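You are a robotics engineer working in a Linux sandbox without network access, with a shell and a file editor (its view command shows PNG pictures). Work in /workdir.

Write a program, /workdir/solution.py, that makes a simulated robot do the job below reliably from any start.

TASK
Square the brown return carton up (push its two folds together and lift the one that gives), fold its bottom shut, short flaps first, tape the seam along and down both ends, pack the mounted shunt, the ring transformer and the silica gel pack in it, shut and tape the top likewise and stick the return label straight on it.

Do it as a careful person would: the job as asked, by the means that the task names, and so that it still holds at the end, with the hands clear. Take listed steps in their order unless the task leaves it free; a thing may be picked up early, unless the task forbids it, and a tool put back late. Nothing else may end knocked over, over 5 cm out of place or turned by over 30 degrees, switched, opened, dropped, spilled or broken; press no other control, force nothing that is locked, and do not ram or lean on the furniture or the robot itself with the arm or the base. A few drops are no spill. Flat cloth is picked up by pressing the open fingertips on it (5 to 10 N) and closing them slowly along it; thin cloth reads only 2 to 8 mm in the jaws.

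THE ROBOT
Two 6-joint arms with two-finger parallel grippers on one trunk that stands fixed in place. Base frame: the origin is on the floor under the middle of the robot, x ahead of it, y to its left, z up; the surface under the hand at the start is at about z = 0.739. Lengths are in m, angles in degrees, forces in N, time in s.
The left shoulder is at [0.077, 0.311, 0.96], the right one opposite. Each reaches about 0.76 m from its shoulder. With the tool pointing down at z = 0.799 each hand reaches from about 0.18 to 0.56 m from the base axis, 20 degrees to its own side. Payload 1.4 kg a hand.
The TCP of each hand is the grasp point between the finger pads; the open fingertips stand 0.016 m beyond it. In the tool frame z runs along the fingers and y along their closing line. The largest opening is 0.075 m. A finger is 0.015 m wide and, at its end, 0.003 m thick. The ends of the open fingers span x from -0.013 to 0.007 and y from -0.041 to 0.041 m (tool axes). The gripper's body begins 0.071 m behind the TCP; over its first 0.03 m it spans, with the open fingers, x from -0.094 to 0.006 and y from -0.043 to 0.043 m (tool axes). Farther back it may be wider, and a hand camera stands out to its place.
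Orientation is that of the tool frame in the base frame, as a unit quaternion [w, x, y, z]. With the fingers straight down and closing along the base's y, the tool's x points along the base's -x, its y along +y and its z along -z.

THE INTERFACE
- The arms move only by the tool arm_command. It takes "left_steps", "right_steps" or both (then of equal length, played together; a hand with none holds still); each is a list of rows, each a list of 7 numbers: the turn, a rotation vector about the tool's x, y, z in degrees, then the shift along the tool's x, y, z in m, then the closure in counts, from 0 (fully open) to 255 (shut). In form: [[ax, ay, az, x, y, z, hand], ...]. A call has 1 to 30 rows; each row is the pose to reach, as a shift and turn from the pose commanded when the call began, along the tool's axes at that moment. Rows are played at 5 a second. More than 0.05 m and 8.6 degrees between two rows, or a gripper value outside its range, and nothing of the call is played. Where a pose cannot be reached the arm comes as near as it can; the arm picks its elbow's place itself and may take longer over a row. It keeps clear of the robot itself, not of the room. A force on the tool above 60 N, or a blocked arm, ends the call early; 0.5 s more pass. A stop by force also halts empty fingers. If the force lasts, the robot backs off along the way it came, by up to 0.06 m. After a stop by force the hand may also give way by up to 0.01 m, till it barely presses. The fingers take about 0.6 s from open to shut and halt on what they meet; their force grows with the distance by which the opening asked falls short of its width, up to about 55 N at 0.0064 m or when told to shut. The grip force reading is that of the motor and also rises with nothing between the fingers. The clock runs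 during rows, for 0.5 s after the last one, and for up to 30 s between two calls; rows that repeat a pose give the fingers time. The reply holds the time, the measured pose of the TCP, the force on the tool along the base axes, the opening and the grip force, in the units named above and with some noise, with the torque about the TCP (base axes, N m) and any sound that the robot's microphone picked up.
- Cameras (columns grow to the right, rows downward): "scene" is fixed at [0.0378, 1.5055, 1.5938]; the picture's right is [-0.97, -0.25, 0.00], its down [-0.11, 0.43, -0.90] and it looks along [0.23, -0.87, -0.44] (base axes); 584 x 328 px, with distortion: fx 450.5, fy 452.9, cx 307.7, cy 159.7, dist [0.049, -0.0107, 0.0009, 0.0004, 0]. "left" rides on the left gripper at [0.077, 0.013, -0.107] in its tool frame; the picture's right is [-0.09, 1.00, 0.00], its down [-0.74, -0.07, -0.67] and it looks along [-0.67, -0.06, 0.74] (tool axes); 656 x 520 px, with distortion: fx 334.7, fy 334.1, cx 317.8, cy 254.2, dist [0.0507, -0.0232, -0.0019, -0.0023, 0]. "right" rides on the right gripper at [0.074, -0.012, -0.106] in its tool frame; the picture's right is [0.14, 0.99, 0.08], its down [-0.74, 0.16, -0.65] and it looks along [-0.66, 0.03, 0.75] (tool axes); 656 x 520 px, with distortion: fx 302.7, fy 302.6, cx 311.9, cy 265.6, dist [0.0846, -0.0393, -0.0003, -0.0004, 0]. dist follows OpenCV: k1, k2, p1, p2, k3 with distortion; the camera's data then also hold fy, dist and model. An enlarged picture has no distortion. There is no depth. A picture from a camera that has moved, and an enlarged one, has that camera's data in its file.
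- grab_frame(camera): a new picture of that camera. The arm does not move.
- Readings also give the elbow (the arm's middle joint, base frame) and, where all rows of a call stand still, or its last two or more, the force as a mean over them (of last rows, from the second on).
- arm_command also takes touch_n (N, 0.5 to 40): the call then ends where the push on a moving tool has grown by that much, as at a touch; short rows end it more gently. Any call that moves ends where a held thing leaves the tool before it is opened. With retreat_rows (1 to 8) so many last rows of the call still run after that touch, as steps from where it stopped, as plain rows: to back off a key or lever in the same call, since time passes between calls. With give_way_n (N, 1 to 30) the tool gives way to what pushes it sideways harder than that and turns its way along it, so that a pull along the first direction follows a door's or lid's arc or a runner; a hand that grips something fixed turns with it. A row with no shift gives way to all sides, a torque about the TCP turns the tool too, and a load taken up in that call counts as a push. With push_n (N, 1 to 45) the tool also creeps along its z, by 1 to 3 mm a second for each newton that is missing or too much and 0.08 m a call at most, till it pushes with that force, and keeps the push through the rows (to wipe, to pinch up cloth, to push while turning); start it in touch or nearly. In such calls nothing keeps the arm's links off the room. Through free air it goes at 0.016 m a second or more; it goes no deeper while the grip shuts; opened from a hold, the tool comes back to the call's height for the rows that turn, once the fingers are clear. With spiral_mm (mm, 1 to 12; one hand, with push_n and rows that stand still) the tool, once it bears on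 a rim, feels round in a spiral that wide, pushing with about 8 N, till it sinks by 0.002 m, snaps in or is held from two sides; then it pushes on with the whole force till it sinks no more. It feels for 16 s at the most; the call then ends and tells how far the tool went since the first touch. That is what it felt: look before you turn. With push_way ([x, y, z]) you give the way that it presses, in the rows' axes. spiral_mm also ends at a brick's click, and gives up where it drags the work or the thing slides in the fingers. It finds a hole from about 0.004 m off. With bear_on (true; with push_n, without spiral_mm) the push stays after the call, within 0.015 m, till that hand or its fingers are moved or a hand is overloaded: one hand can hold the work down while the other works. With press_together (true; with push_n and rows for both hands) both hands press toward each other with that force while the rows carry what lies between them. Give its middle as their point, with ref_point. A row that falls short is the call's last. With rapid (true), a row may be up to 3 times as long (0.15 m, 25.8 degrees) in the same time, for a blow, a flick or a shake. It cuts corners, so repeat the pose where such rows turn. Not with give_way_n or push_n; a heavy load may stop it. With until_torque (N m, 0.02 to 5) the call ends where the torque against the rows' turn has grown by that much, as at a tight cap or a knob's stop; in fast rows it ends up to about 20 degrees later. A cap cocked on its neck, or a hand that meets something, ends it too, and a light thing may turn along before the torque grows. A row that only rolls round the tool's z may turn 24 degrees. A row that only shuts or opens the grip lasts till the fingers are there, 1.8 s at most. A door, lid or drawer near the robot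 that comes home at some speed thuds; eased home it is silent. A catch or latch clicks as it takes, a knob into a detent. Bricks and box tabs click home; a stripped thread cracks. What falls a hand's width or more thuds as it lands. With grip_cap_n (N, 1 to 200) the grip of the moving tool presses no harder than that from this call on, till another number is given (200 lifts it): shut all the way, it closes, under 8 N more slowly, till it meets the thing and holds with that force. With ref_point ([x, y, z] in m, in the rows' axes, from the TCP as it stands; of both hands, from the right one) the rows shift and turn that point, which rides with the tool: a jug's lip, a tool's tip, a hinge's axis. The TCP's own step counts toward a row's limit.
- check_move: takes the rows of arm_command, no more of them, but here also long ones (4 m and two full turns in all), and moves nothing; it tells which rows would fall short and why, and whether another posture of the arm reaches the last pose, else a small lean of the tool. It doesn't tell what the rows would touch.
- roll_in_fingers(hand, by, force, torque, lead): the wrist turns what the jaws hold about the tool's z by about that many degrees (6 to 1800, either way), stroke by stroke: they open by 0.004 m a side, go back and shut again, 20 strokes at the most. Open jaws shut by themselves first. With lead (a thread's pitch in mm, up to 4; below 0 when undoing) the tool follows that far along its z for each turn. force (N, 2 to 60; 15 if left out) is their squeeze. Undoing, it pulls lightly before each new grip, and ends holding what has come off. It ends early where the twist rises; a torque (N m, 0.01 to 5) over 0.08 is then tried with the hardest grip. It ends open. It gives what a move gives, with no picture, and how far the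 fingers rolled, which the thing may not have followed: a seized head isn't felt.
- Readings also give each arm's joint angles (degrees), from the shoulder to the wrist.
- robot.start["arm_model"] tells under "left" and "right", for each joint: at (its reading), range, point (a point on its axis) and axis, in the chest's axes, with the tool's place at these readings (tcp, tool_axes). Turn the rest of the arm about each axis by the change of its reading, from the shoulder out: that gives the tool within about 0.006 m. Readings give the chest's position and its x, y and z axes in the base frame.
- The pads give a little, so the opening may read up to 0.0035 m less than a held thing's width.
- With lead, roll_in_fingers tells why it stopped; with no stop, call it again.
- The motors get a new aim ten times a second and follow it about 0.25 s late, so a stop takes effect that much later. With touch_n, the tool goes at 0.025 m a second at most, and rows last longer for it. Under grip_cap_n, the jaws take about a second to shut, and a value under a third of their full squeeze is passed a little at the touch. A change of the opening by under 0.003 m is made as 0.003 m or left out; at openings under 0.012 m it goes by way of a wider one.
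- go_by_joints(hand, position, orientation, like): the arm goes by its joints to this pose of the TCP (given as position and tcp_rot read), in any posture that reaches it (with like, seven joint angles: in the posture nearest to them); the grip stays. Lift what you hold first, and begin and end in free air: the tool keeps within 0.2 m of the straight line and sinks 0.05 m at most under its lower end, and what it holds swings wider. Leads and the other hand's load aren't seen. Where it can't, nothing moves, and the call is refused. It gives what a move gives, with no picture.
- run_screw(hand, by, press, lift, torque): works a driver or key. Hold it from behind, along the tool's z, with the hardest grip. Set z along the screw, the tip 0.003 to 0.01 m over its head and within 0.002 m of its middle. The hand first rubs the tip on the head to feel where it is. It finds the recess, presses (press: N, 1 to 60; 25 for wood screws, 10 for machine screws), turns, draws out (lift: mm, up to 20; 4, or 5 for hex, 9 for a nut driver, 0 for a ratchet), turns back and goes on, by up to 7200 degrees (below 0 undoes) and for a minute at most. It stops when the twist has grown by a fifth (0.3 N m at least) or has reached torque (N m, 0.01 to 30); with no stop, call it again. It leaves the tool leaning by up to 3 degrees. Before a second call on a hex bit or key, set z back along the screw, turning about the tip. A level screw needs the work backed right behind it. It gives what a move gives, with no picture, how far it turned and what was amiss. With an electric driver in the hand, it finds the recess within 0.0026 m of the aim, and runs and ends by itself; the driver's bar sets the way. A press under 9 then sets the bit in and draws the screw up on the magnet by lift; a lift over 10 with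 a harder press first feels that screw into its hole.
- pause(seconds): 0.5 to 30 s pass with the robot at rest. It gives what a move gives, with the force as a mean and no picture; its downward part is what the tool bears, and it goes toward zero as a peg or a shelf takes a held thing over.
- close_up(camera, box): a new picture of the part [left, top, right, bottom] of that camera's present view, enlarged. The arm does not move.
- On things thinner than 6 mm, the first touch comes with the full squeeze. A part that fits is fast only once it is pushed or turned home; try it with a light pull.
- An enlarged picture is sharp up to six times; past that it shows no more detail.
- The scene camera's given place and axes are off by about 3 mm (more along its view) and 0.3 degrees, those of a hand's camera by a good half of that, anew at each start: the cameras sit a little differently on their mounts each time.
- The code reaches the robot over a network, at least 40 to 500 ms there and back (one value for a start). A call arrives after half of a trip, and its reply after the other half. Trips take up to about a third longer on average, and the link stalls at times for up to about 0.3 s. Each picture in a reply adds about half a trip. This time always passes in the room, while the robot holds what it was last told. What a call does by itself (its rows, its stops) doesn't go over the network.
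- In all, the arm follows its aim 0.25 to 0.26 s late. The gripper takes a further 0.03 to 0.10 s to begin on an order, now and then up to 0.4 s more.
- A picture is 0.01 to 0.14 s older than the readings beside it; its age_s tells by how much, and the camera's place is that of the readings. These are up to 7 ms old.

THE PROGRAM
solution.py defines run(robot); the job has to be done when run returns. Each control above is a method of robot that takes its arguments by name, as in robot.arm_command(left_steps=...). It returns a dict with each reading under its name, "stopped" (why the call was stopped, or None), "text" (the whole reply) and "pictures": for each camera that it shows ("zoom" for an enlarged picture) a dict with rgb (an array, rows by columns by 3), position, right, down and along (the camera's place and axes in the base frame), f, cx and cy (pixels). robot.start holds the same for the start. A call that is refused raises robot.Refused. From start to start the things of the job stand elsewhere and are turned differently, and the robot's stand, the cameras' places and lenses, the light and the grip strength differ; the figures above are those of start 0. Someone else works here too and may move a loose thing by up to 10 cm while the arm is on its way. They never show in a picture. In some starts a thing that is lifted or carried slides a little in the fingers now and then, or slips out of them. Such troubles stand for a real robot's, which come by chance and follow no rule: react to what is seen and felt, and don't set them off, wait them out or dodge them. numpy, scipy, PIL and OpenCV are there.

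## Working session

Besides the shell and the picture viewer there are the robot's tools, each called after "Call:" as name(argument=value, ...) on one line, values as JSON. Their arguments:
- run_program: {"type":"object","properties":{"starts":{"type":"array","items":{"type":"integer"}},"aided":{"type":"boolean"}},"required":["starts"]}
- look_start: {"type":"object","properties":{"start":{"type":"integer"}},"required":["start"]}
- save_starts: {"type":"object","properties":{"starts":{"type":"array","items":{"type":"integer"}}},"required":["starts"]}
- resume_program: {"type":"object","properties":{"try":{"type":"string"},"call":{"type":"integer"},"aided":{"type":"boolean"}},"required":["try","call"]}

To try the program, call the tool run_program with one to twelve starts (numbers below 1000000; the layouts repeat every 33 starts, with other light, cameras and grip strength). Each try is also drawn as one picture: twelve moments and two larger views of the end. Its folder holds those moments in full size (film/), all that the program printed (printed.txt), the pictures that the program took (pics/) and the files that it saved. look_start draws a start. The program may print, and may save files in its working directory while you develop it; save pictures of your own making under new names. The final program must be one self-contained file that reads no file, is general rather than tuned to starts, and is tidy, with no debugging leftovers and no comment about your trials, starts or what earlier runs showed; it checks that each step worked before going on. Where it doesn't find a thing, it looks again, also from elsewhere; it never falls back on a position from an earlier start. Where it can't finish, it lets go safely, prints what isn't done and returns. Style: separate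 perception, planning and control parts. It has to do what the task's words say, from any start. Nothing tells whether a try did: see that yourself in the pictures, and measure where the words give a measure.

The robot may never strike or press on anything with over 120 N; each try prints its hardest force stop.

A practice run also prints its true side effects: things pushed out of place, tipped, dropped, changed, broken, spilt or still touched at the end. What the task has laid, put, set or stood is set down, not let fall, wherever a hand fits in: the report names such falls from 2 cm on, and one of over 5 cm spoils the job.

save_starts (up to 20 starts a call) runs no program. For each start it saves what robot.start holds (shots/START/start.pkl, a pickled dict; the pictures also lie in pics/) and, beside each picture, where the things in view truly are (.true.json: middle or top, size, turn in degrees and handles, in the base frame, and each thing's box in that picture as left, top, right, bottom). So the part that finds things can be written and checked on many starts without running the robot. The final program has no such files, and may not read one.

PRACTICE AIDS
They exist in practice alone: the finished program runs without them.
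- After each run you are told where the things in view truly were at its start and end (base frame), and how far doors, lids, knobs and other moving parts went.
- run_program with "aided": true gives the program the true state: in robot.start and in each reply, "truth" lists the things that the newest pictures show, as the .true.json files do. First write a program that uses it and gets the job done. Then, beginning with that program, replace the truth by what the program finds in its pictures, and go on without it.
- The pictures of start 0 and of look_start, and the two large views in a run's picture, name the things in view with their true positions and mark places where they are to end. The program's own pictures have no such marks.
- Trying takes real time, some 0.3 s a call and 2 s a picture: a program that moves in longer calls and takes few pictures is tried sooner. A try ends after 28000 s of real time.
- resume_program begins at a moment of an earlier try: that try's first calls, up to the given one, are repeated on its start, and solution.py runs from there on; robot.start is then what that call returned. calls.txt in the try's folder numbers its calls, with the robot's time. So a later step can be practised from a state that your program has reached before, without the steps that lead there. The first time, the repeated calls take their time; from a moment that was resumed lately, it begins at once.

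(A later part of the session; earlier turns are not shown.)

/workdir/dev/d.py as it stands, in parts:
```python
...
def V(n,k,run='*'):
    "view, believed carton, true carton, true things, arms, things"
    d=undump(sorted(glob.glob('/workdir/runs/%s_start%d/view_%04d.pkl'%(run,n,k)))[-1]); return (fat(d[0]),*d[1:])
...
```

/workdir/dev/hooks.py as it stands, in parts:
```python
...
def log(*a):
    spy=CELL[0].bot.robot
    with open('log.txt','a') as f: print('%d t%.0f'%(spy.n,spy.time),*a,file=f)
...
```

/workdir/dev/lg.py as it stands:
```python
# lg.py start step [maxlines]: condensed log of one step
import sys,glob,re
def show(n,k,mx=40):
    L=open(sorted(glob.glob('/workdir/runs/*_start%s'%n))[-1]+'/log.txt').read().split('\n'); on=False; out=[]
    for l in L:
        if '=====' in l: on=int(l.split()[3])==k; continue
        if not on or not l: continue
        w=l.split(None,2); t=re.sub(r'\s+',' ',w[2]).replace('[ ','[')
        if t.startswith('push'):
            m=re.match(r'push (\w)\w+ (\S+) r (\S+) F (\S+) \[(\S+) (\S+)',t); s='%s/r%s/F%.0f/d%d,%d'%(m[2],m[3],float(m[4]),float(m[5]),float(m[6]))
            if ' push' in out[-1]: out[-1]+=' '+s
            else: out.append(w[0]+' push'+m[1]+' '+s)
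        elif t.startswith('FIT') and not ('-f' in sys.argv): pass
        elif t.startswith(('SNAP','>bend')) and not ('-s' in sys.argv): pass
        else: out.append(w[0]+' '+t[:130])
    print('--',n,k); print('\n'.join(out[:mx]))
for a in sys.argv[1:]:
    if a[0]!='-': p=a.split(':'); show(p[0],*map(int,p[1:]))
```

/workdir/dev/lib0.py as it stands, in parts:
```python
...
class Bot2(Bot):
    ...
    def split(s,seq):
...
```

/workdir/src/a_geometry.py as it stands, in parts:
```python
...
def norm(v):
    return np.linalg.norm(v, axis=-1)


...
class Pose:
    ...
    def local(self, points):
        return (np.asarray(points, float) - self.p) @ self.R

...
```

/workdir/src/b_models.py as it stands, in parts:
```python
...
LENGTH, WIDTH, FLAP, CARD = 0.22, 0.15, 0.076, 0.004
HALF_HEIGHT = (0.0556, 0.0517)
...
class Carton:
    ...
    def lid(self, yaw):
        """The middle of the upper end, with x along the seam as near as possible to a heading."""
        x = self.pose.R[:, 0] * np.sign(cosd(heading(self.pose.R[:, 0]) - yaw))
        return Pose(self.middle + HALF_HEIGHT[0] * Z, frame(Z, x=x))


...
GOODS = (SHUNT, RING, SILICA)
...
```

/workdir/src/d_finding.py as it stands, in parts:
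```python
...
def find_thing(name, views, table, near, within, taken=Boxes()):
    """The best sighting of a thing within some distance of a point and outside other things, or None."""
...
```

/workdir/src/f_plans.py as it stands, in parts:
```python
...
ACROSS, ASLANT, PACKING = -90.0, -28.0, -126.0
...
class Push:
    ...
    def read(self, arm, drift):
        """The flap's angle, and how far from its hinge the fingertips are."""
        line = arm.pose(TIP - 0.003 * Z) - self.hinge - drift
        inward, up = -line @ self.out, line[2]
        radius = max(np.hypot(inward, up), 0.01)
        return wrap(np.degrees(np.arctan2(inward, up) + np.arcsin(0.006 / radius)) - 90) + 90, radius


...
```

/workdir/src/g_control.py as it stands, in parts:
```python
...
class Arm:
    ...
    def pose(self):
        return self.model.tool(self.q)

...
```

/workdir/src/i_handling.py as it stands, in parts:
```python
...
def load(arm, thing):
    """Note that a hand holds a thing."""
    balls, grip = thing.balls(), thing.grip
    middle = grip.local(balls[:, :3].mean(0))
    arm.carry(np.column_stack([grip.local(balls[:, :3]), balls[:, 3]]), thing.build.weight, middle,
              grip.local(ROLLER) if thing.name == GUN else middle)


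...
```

View /workdir/dev/m.png

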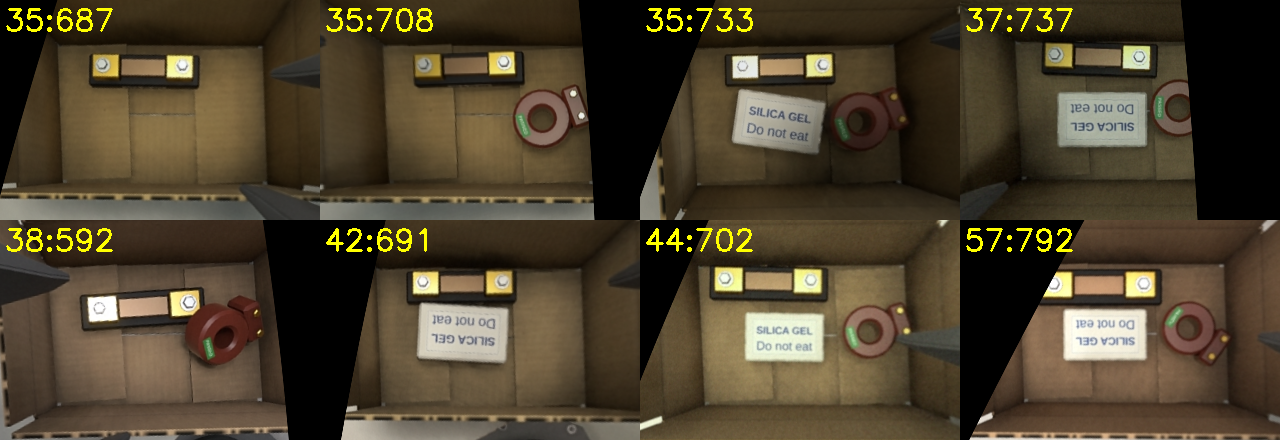

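```bash
cd /workdir; grep -h -E "PACK|HELD" runs/067_start{35,37,38,42,44,57}/log.txt | cut -c1-130 | sed 's/  */ /g'; cat > dev/tin.py <<'E'
exec(open('/workdir/dev/d.py').read())
for n,k in ((35,687),(35,708),(35,733),(37,644),(37,669),(37,737),(38,570),(38,592),(42,545),(42,691),(44,647),(44,670),(44,702),(57,745),(57,767),(57,792)):
    v,c,_,tt,*_=V(n,k); F=c.lid(ACROSS)-(HALF_HEIGHT[0]+HALF_HEIGHT[1]-CARD/2)*Z; out=''
    for name in GOODS:
        s=find_thing(name,[v],F.p[2],F.p,.12); t=tt[name]; t=t if t and norm((t.p-F.p)[:2])<.12 else None
        out+=' | %s %s'%(t and (F.local(t.p)*1e3).round().astype(int), s and '%s %.2f %.2f'%((F.local(s.pose.p)[:2]*1e3).round().astype(int),s.match,s.visible))
    print(n,k,out)
E
python3 dev/tin.py | sed 's/  */ /g'
```

```text
75 t179 HELD pick tape gun [-3. 0. -4.]
451 t950 HELD pick tape gun [-5. -1. -2.]
463 t968 HELD hold tape gun [-5. -1. -2.]
503 t1050 HELD cut tape gun [-1. -3. 3.]
530 t1109 HELD pick tape gun [-3. -3. -1.]
539 t1122 HELD hold tape gun [-3. -3. -1.]
578 t1203 HELD cut tape gun [ 2. -3. 6.]
676 t1433 HELD pick mounted shunt [-9. -1. 14.]
676 t1433 PACK [-15. 40.136 5.282] z [-0.174 0.304 -0.937] tilt 18 beside 1000 gaps [58. 24. 23. 21. 13. 10. 4.] m 16
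699 t1490 HELD pick ring transformer [-2. -4. 15.]
699 t1490 PACK [75. -2.762 3.912] z [ 0.5 0.091 -0.861] tilt 6 beside 6 gaps [51. 18. 12. 12. 3. -0. 3.] m 4
724 t1546 HELD pick silica gel pack [4. 1. 8.]
724 t1546 PACK [-20. -5.782 5.591] z [-0.342 0.195 -0.919] tilt 12 beside -4 gaps [64. 26. 15. 15. 15. -1. -5.] m 5
875 t1849 HELD pick tape gun [-3. -1. -1.]
883 t1863 HELD hold tape gun [-3. -1. -1.]
924 t1946 HELD cut tape gun [ 1. -3. 5.]
952 t2008 HELD pick tape gun [-3. -3. -2.]
962 t2022 HELD hold tape gun [-3. -3. -1.]
998 t2099 HELD cut tape gun [ 8. -2. 5.]
1075 t2262 HELD pick tape gun [ 1. -3. -2.]
75 t182 HELD pick tape gun [-0. 2. -1.]
87 t205 HELD pick mounted shunt [-1. -0. 14.]
500 t1009 HELD pick tape gun [-1. 1. -1.]
511 t1024 HELD hold tape gun [-1. 1. -1.]
555 t1110 HELD cut tape gun [ 3. -1. 3.]
634 t1289 HELD pick mounted shunt [-2. -1. 13.]
634 t1289 PACK [-30. 40.377 5.451] z [-0.259 0.298 -0.919] tilt 18 beside 1000 gaps [62. 29. 21. 18. 18. 7. 2.] m 19
660 t1351 HELD pick ring transformer [-0. 2. 15.]
660 t1351 PACK [70. 6.401 5.855] z [ 0.5 0.18 -0.847] tilt 12 beside 11 gaps [63. 20. 13. 13. 4. 0. 7.] m 13
713 t1461 HELD pick silica gel pack [-5. 3. 3.]
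728 t1499 HELD pick silica gel pack [-2. 4. 11.]
728 t1499 PACK [-15. -11.065 2.832] z [ 0.087 0.104 -0.991] tilt 6 beside 0 gaps [49. 28. 18. 15. 8. -1. -4.] m 4
415 t875 HELD pick tape gun [-13. 5. -9.]
430 t906 HELD pick tape gun [ 4. -3. -4.]
441 t921 HELD hold tape gun [ 5. -4. -4.]
483 t1008 HELD cut tape gun [ 6. -5. 2.]
559 t1193 HELD pick mounted shunt [ 3. -5. 13.]
559 t1193 PACK [-15. 28.305 5.787] z [-0.174 0.304 -0.937] tilt 18 beside 1000 gaps [63. 30. 22. 20. 14. 10. 6.] m 14
583 t1254 HELD pick ring transformer [ 3. 2. 13.]
583 t1254 PACK [80. -1.607 8.211] z [ 0.5 0.18 -0.847] tilt 12 beside 1 gaps [60. 21. 13. 13. 6. -1. -2.] m 5
1022 t2244 HELD pick tape gun [ 5. -5. -3.]
1030 t2255 HELD hold tape gun [ 5. -4. -3.]
1066 t2335 HELD cut tape gun [ 6. -5. 2.]
1149 t2520 HELD pick tape gun [ 2. -3. -4.]
391 t933 HELD pick tape gun [-2. 2. -4.]
403 t962 HELD pick tape gun [-4. 2. -1.]
412 t979 HELD hold tape gun [-4. 2. -1.]
455 t1074 HELD cut tape gun [ 3. -3. 6.]
536 t1280 HELD pick mounted shunt [-3. -1. 12.]
536 t1280 PACK [-30. 40.315 5.266] z [-0.259 0.298 -0.919] tilt 18 beside 1000 gaps [60. 27. 21. 20. 18. 7. 2.] m 13
560 t1334 HELD pick ring transformer [ 3. -8. 14.]
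667 t1575 HELD pick silica gel pack [-11. -2. 6.]
681 t1616 HELD pick silica gel pack [ 4. -0. 16.]
681 t1616 PACK [-20. -5.791 5.562] z [-0.342 0.195 -0.919] tilt 12 beside -4 gaps [61. 26. 15. 15. 15. -1. -5.] m 4
833 t1962 HELD pick tape gun [-4. -3. -2.]
842 t1980 HELD hold tape gun [-4. -3. -2.]
878 t2068 HELD cut tape gun [ 2. -2. 4.]
949 t2247 HELD pick tape gun [-1. -3. -3.]
964 t2281 HELD pick tape gun [-5. 1. -2.]
75 t191 HELD pick tape gun [-1. -1. -2.]
476 t1032 HELD pick tape gun [-7. 1. -3.]
492 t1063 HELD pick tape gun [-2. -2. -4.]
500 t1076 HELD hold tape gun [-1. -2. -5.]
538 t1157 HELD cut tape gun [ 0. -4. 2.]
636 t1379 HELD pick mounted shunt [-5. 2. 6.]
636 t1379 PACK [-45. 36.59 5.551] z [-0.342 0.29 -0.894] tilt 18 beside 1000 gaps [60. 22. 15. 15. 12. 3. 4.] m 12
661 t1448 HELD pick ring transformer [ 2. 1. 18.]
661 t1448 PACK [70. 6.309 7.096] z [ 0.5 0.18 -0.847] tilt 12 beside 25 gaps [64. 21. 15. 15. 6. 2. 8.] m 9
692 t1515 HELD pick silica gel pack [ 4. -1. 11.]
692 t1515 PACK [-20. -9.912 5.17 ] z [-0.342 0.195 -0.919] tilt 12 beside -2 gaps [61. 27. 17. 17. 15. -2. -7.] m 4
845 t1832 HELD pick tape gun [-3. -1. 1.]
855 t1846 HELD hold tape gun [-3. -2. 0.]
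891 t1929 HELD cut tape gun [-0. -3. 4.]
969 t2097 HELD pick tape gun [-2. -1. -1.]
74 t176 HELD pick tape gun [-2. -1. -2.]
443 t925 HELD pick tape gun [ 11. 1. -11.]
454 t942 HELD hold tape gun [ 11. 1. -11.]
500 t1032 HELD cut tape gun [15. -3. -5.]
527 t1088 HELD pick tape gun [-3. -1. -0.]
536 t1100 HELD hold tape gun [-3. -1. -0.]
576 t1181 HELD cut tape gun [ 2. -3. 5.]
603 t1238 HELD pick tape gun [-1. -2. -0.]
611 t1250 HELD hold tape gun [-2. -2. -1.]
651 t1330 HELD cut tape gun [ 3. -3. 5.]
735 t1518 HELD pick mounted shunt [ 1. -3. 14.]
735 t1518 PACK [-30. 40.52 5.879] z [-0.259 0.298 -0.919] tilt 18 beside 1000 gaps [61. 24. 18. 17. 17. 7. 2.] m 14
758 t1576 HELD pick ring transformer [-2. 5. 16.]
758 t1576 PACK [70. 6.338 8.622] z [ 0.5 0.18 -0.847] tilt 12 beside 6 gaps [65. 22. 13. 13. 9. 5. 8.] m 10
782 t1624 HELD pick silica gel pack [ 4. 4. 13.]
782 t1624 PACK [-20. -5.863 5.327] z [-0.342 0.195 -0.919] tilt 12 beside -4 gaps [62. 26. 16. 16. 15. -2. -4.] m 5
35 687 | [-18 44 10] [10 82] 0.93 1.00 | None None | None None
35 708 | [-16 47 10] [-37 86] 0.89 1.00 | [62 -8 10] [ 63 -10] 0.69 1.00 | None None
35 733 | [-20 44 10] [ 2 79] 0.94 1.00 | [ 59 -11 10] [ 58 -12] 0.78 1.00 | [-23 -12 5] [-23 -13] 0.94 1.00
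37 644 | [-27 50 8] [21 86] 0.90 0.96 | None None | None None
37 669 | [-18 54 8] [-18 56] 0.90 1.00 | [62 3 10] [62 2] 0.77 0.83 | None None
37 737 | [-20 53 8] [ 2 89] 0.90 0.95 | [60 1 10] [58 1] 0.68 0.56 | [-17 -11 6] [-16 -9] 0.98 1.00
38 570 | [-11 22 8] None | None None | None None
38 592 | [-16 23 8] None | [56 -6 22] [56 -5] 0.88 1.00 | None None
42 545 | [-25 48 6] [-18 82] 0.96 0.99 | None None | None None
42 691 | [-21 49 6] [ 6 81] 0.94 1.00 | None None | [-20 -4 6] [-17 -3] 0.96 1.00
44 647 | [-40 50 7] [-38 53] 0.81 0.98 | None None | None None
44 670 | [-35 52 7] [-36 54] 0.81 1.00 | [66 -1 11] [65 2] 0.82 1.00 | None None
44 702 | [-35 48 7] [-32 51] 0.81 1.00 | [66 -5 11] [68 -3] 0.80 0.92 | [-19 -10 6] [-16 -9] 0.96 1.00
57 745 | [-28 47 4] [-23 45] 0.78 0.90 | None None | None None
57 767 | [-26 48 4] [-27 46] 0.82 1.00 | [64 2 7] [60 2] 0.83 1.00 | None None
57 792 | [-25 47 4] [-20 46] 0.81 0.90 | [66 3 7] [67 1] 0.82 1.00 | [-18 -5 4] [-15 -4] 0.96 1.00
```

```bash
cd /workdir; grep -h -B3 -E "FAIL approach|FAIL open_walls" runs/067_start{34,35,37,38,42,44,57}/log.txt | cut -c1-150 | sed 's/  */ /g'; python3 - <<'E'
import glob,re,numpy as np
R=[]
for f in glob.glob('/workdir/runs/067*/log.txt'):
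    for l in open(f):
        m=re.match(r'(\d+) t\d+ FIT \[(\d+)\] (\S+)/(\d+) ERR \[([^\]]*)\]',l)
        if m: R.append((float(m[3]),int(m[4]),np.linalg.norm(np.array(m[5].split(),float)),f[-10:-8],m[1]))
print(len(R),sorted(R)[:8],sorted(R,key=lambda r:-r[2])[:8])
E
```

```text
250 t536 GRIP right 0.0025
250 t536 >bend left
253 t541 FIT [253] 0.93/82 ERR [-8 7 0] r [-0.1 0.3 -0.6] op 13.4 fl [ 4 0 1 -7 0 0 -2 0]
253 t541 FAIL approach the carton has moved
--
997 t2199 FIT [997] 0.60/167 ERR [ 1 -5 6] r [ 0. -0. -2.1] op 0.7 fl [ -3 0 -5 -5 -25 -2 -1 -1]
1001 t2205 >bend right
1003 t2208 FIT [1003] 0.33/129 ERR [ 1 -11 6] r [ 0. -0. 0.4] op 0.4 fl [ -3 0 -5 -5 -24 -2 -14 -1]
1003 t2208 FAIL approach the carton has moved
376 [(0.33, 129, np.float64(12.569805089976535), '38', '1003'), (0.4, 134, np.float64(14.45683229480096), '34', '468'), (0.42, 139, np.float64(9.9498743710662), '34', '557'), (0.43, 146, np.float64(11.40175425099138), '34', '294'), (0.45, 138, np.float64(9.433981132056603), '34', '640'), (0.47, 122, np.float64(5.385164807134504), '57', '606'), (0.48, 143, np.float64(9.219544457292887), '34', '384'), (0.48, 246, np.float64(16.0312195418814), '57', '936')] [(0.48, 246, np.float64(16.0312195418814), '57', '936'), (0.79, 219, np.float64(15.0), '34', '206'), (0.4, 134, np.float64(14.45683229480096), '34', '468'), (0.87, 75, np.float64(12.68857754044952), '57', '274'), (0.33, 129, np.float64(12.569805089976535), '38', '1003'), (0.92, 75, np.float64(11.874342087037917), '34', '338'), (0.94, 83, np.float64(11.575836902790225), '37', '296'), (0.43, 146, np.float64(11.40175425099138), '34', '294')]
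```

```bash
cd /workdir; python3 dev/lg.py 37:1:22 | cut -c1-150; python3 - <<'E'
import pickle
L=pickle.load(open('/workdir/runs/067_start37/log.pkl','rb'))
k=[i for i,l in enumerate(L) if 'let_go' in l[2]][0]
for n,f,st,kw,o in L[k-3:k+1]: print(n,f,st,o.get('left_joint angles'),o.get('left_position'))
E
cat dev/dry.py dev/drymore.py | cut -c1-260; sed -n '/^class ArmModel/,/^def /p' src/[ab]_*.py | head -60; grep -n -A3 "^def joint_margin" src/*.py
```

```text
-- 37 1
65 FLATPLACE [0.447 0.094] -78 [0.47 0.09] -85
65 PARK tape gun [0.324 -0.313] -83
65 >pick tape gun
68 GLANCE tape gun [68] [0.427 -0.281] 11 m 0.96 v 0.81 s 1.00 ERR [3. -0.] -0.0
73 GRIP right 0.0217
75 HELD pick tape gun [-0. 2. -1.]
75 >put tape gun
76 >set_down tape gun
80 PARK mounted shunt [0.569 0.333] -98
80 >pick mounted shunt
83 GLANCE mounted shunt [83] [0.524 0.289] -100 m 0.89 v 1.00 s 1.02 ERR [0. -0.] -0.1
85 GRIP left 0.0347
87 HELD pick mounted shunt [-1. -0. 14.]
87 >put mounted shunt
88 >set_down mounted shunt
92 >drag_flat
92 PAIR plan_drag [15. 85. inf] [34. 70. inf] gap 110
101 FAIL slide a pose is out of the left arm's reach
101 FAIL drag_flat a pose is out of the left arm's reach
101 >let_go
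111 CARTON [0.465 0.018 0.751] yaw -78 up None op 2 fl [0 0 0 0 0 0 0 0]
111 FLATPLACE [0.45 0.092] -78 [0.47 0.09] -85
99 arm_command ['<module>', 'square_up', 'lay_flat_ready', 'drag_flat', 'slide', 'move', '_play'] [21.9, 62.2, 0.0, 58.2, 63.8, 88.9, -101.3] [0.5258, 0.1553, 0.7698]
100 arm_command ['<module>', 'square_up', 'lay_flat_ready', 'drag_flat', 'slide', 'move', '_play'] [22.2, 66.6, 0.0, 49.8, 70.1, 89.3, -100.8] [0.5289, 0.1535, 0.7692]
101 arm_command ['<module>', 'square_up', 'lay_flat_ready', 'drag_flat', 'slide', 'move', '_play'] [22.1, 72.2, 0.0, 38.8, 77.3, 89.5, -100.4] [0.5337, 0.1529, 0.769]
102 pause ['_run_module_as_main', '_run_code', '<module>', 'let_go', 'pause'] [22.1, 72.4, 0.0, 38.6, 77.4, 89.5, -100.4] [0.5343, 0.1526, 0.7691]
# kinematic dry run of solution.py (reach and python errors only): dry.py start [start...]
import sys,re,os,pickle,glob,json,shutil,numpy as np
os.environ['OMP_NUM_THREADS']='1'
src=open(os.environ.get('SOL','/workdir/solution.py')).read()
for n in map(int,sys.argv[1:]):
    G={'__name__':'sol'}; exec(compile(src,'solution.py','exec'),G); globals().update({k:v for k,v in G.items() if k[0]!='_' and k not in('n','G','src')})
    d='/tmp/dry/%d'%n; shutil.rmtree(d,ignore_errors=True); os.makedirs(d); os.chdir(d); T=json.load(open('/workdir/dev/layouts.json'))[str(n)]
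    class R:
        class Refused(Exception): pass
        def __init__(s):
            s.s0=pickle.load(open('/workdir/shots/%d/start.pkl'%n,'rb')); s.t=0
            s.p={h:read_pose(s.s0,h) for h in HANDS}; s.w={h:.075 for h in s.p}; s.start=s.reply(); s.start['pictures']=s.s0['pictures']
        def reply(s,stopped=None):
            o={'stopped':stopped,'time':s.t,'text':'','pictures':{}}
            for h,p in s.p.items():
                q=Rotation.from_matrix(p.R).as_quat(); o.update({h+'_position':p.p,h+'_tcp_rot':q[[3,0,1,2]],h+'_force':[0,0,0],h+'_moment':[0,0,0],h+'_grip_width':max(s.w[h],.002),h+'_grip_force':0})
            return o
        def arm_command(s,**k):
            for h in s.p:
                if h+'_steps' in k:
                    rows=k[h+'_steps']; i=len(rows)//4 if 'touch_n' in k else len(rows)-1; r=rows[i]; s.p[h]=s.p[h]*Pose(r[3:6],turn_matrix(r[:3])); s.w[h]=.075*(1-r[6]/255)
            s.t+=len(rows)*.2+.8; return s.reply('stopped in row %d as was asked'%(i+1) if 'touch_n' in k else None)
        def pause(s,seconds): return s.reply()
        def go_by_joints(s,**k): return s.reply()
    rng=np.random.default_rng(n)
    def survey(c):
        c.table=T['table']; P=lambda k,z:Pose([*T[k][:2],c.table+z],rot(Z,T[k][2]))
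        c.carton=Carton(P('carton',.002)); c.rest(*HANDS); desk=P('desk',0); c.lay_out(desk,.6,desk*Pose([.46,0,0],LEAFLET_TILT))
        for k in BUILDS: c.things[k]=Thing(k,P(k,LOOKS[k].level))
    def see_carton(c,*a,**k):
        c.carton=c.carton.moved(c.carton.slide(c.carton.middle+rng.normal(0,.004,3),rng.normal(0,1.5))); c.doubts=[]; return [c.carton_view(h) for h in HANDS]
    play=Control._play
    def _play(b,plans,*a,**k):
        r=play(b,plans,*a,**k)
        for h in plans: b[h].q=b[h].aim
        return r
    def read(a,reply):
        if a.q is None: p=read_pose(reply,a.hand); a.q=inverse(a.hand,p.p,p.R)
        a.opening,a.felt=reply[a.hand+'_grip_width'],np.zeros(3)
    class V: pass
    Control._play=_play; Arm.read=read; Control.look=lambda *a:V()
    Workcell.survey=survey; Workcell.see_carton=see_carton; Workcell.glance=lambda c,t:True; Workcell.check_carton=lambda c,h:None
    Workcell.see=lambda c,t:c.watch(t.hand,t.pose.p,.32)
    G['check_hold']=lambda *a:None; G['is_taped']=lambda *a:True; G['STEPS']=(('find',survey),)+STEPS[1:]
    exec(open('/workdir/dev/drymore.py').read())
    print('--',n,end=' '); r=R(); G['run'](r); print('robot t %.0f'%r.t,flush=True)
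if os.environ.get('DBG'):
    fw=Space.find_way
    def find_way(s,a,b,*k):
        try: return fw(s,a,b,*k)
        except Failure:
            c,r=arm_balls(s.model,np.array([a,b]),s.tool_balls)
            print('NOWAY',a.round(),b.round(),s.clearance(np.array([a,b])),(s.obstacles.distance(c)-r).min(1),(s.obstacles.distance(c)-r).argmin(1),s.model.tool(b).p,s.model.tool(b).R[:,2]); raise
    Space.find_way=find_way
    sm=Arm.sample
    def sample(a,steps,counts):
        try: return sm(a,steps,counts)
        except Failure:
            print('REACH',[(f.name,f.lineno) for f in __import__('traceback').extract_stack()[-5:-1]],a.aim.round(),a.model.joints([s.pose for s in steps]).round()); raise
    Arm.sample=sample
class ArmModel:
    """Where the tool and its camera truly are for given readings.

    The parameters are joint zeros (6), shift (3) and tilt (2) of the arm's base, the wrist's sag (1),
    and shift (3) and turn (3) of the camera on its bracket."""

    SPREAD = np.array([1, 1, 1, 2, 2.5, 3, .007, .005, .005, .25, .25, .35, .002, .002, .003, .2, .2, .2])
    MEAN = 0.4 * np.eye(18)[11]

    def __init__(self, hand, mount):
        self.hand, self.mount, self.x = hand, mount, self.MEAN.copy()

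    def _errors(self, q):
        pitch = q[..., 1] + q[..., 2] + q[..., 3] - 90
        return self.x[:6] + (self.x[11] * cosd(pitch) * (0.76 + 0.48 * sind(q[..., 4])))[..., None] * np.eye(6)[3]

    def _base(self):
        base = arm_base(self.hand)
        return Pose().turned(turn_matrix([*self.x[9:11], 0]), base) + self.x[6:9]

    def chain(self, q):
        base = self._base()
        p, R, points, axes = forward(self.hand, q + self._errors(q))
        return base(p), base.R @ R, base(points), axes @ base.R.T

    def tool(self, q):
        return Pose(*self.chain(q)[:2])

    def as_read(self):
        """The arm as the robot itself takes it to be."""
        model = ArmModel(self.hand, self.mount)
        model.x = 0 * self.x
        return model

    def camera_mount(self):
        return self.mount * Pose(self.x[12:15], turn_matrix(self.x[15:18]))

    def joints(self, poses):
        """Readings at which the tool truly has these poses."""
        read = self._base().inverse() * (poses if isinstance(poses, Pose) else Pose.row(poses))
        q = inverse(self.hand, read.p, read.R)
        return q - self._errors(q)


FINGER_HULL = np.array([[.006, 0, .016], [-.009, 0, .016], [.006, .003, .016], [-.009, .003, .016], [.006, .012, -.02],
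                        [-.04, .012, -.02], [-.055, 0, -.035], [.006, .026, -.052], [-.098, .026, -.054],
                        [-.098, 0, -.054], [.006, 0, -.07], [.006, .026, -.07], [-.098, 0, -.07], [-.098, .026, -.07]])
FINGER_BALLS = np.array([[.002, .0015, .013, .003], [-.005, .0015, .013, .003], [.001, .003, .002, .005],
                         [-.015, .003, .002, .005], [-.001, .005, -.014, .007], [-.018, .005, -.014, .007],
                         [-.031, .004, -.016, .006], [-.004, .009, -.035, .011], [-.025, .009, -.035, .011],
                         [-.046, .007, -.037, .009], [-.007, .013, -.058, .014], [-.033, .013, -.058, .014],
                         [-.058, .013, -.058, .014], [-.084, .011, -.062, .013]])
BODY_BALLS = np.array([[x, y, -.079, .014] for x in (-.007, -.032, -.057, -.082) for y in (-.032, 0, .032)]
                      + [[-.044, 0, -z, .033] for z in (.11, .14, .17)]
                      + [[0, 0, -.135, .011], [.025, 0, -.13, .011], [.05, 0, -.125, .013], [.085, 0, -.12, .026]])


def gripper_hulls(opening):
src/b_models.py:55:def joint_margin(q):
src/b_models.py-56-    """Degrees left to the nearest end of a joint's useful range."""
src/b_models.py-57-    return np.minimum(q - JOINT_LOW - [0, 0, 12, 0, 6, 0], JOINT_HIGH - [0, 0, 10, 0, 6, 0] - q).min(-1)
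src/b_models.py-58-
```

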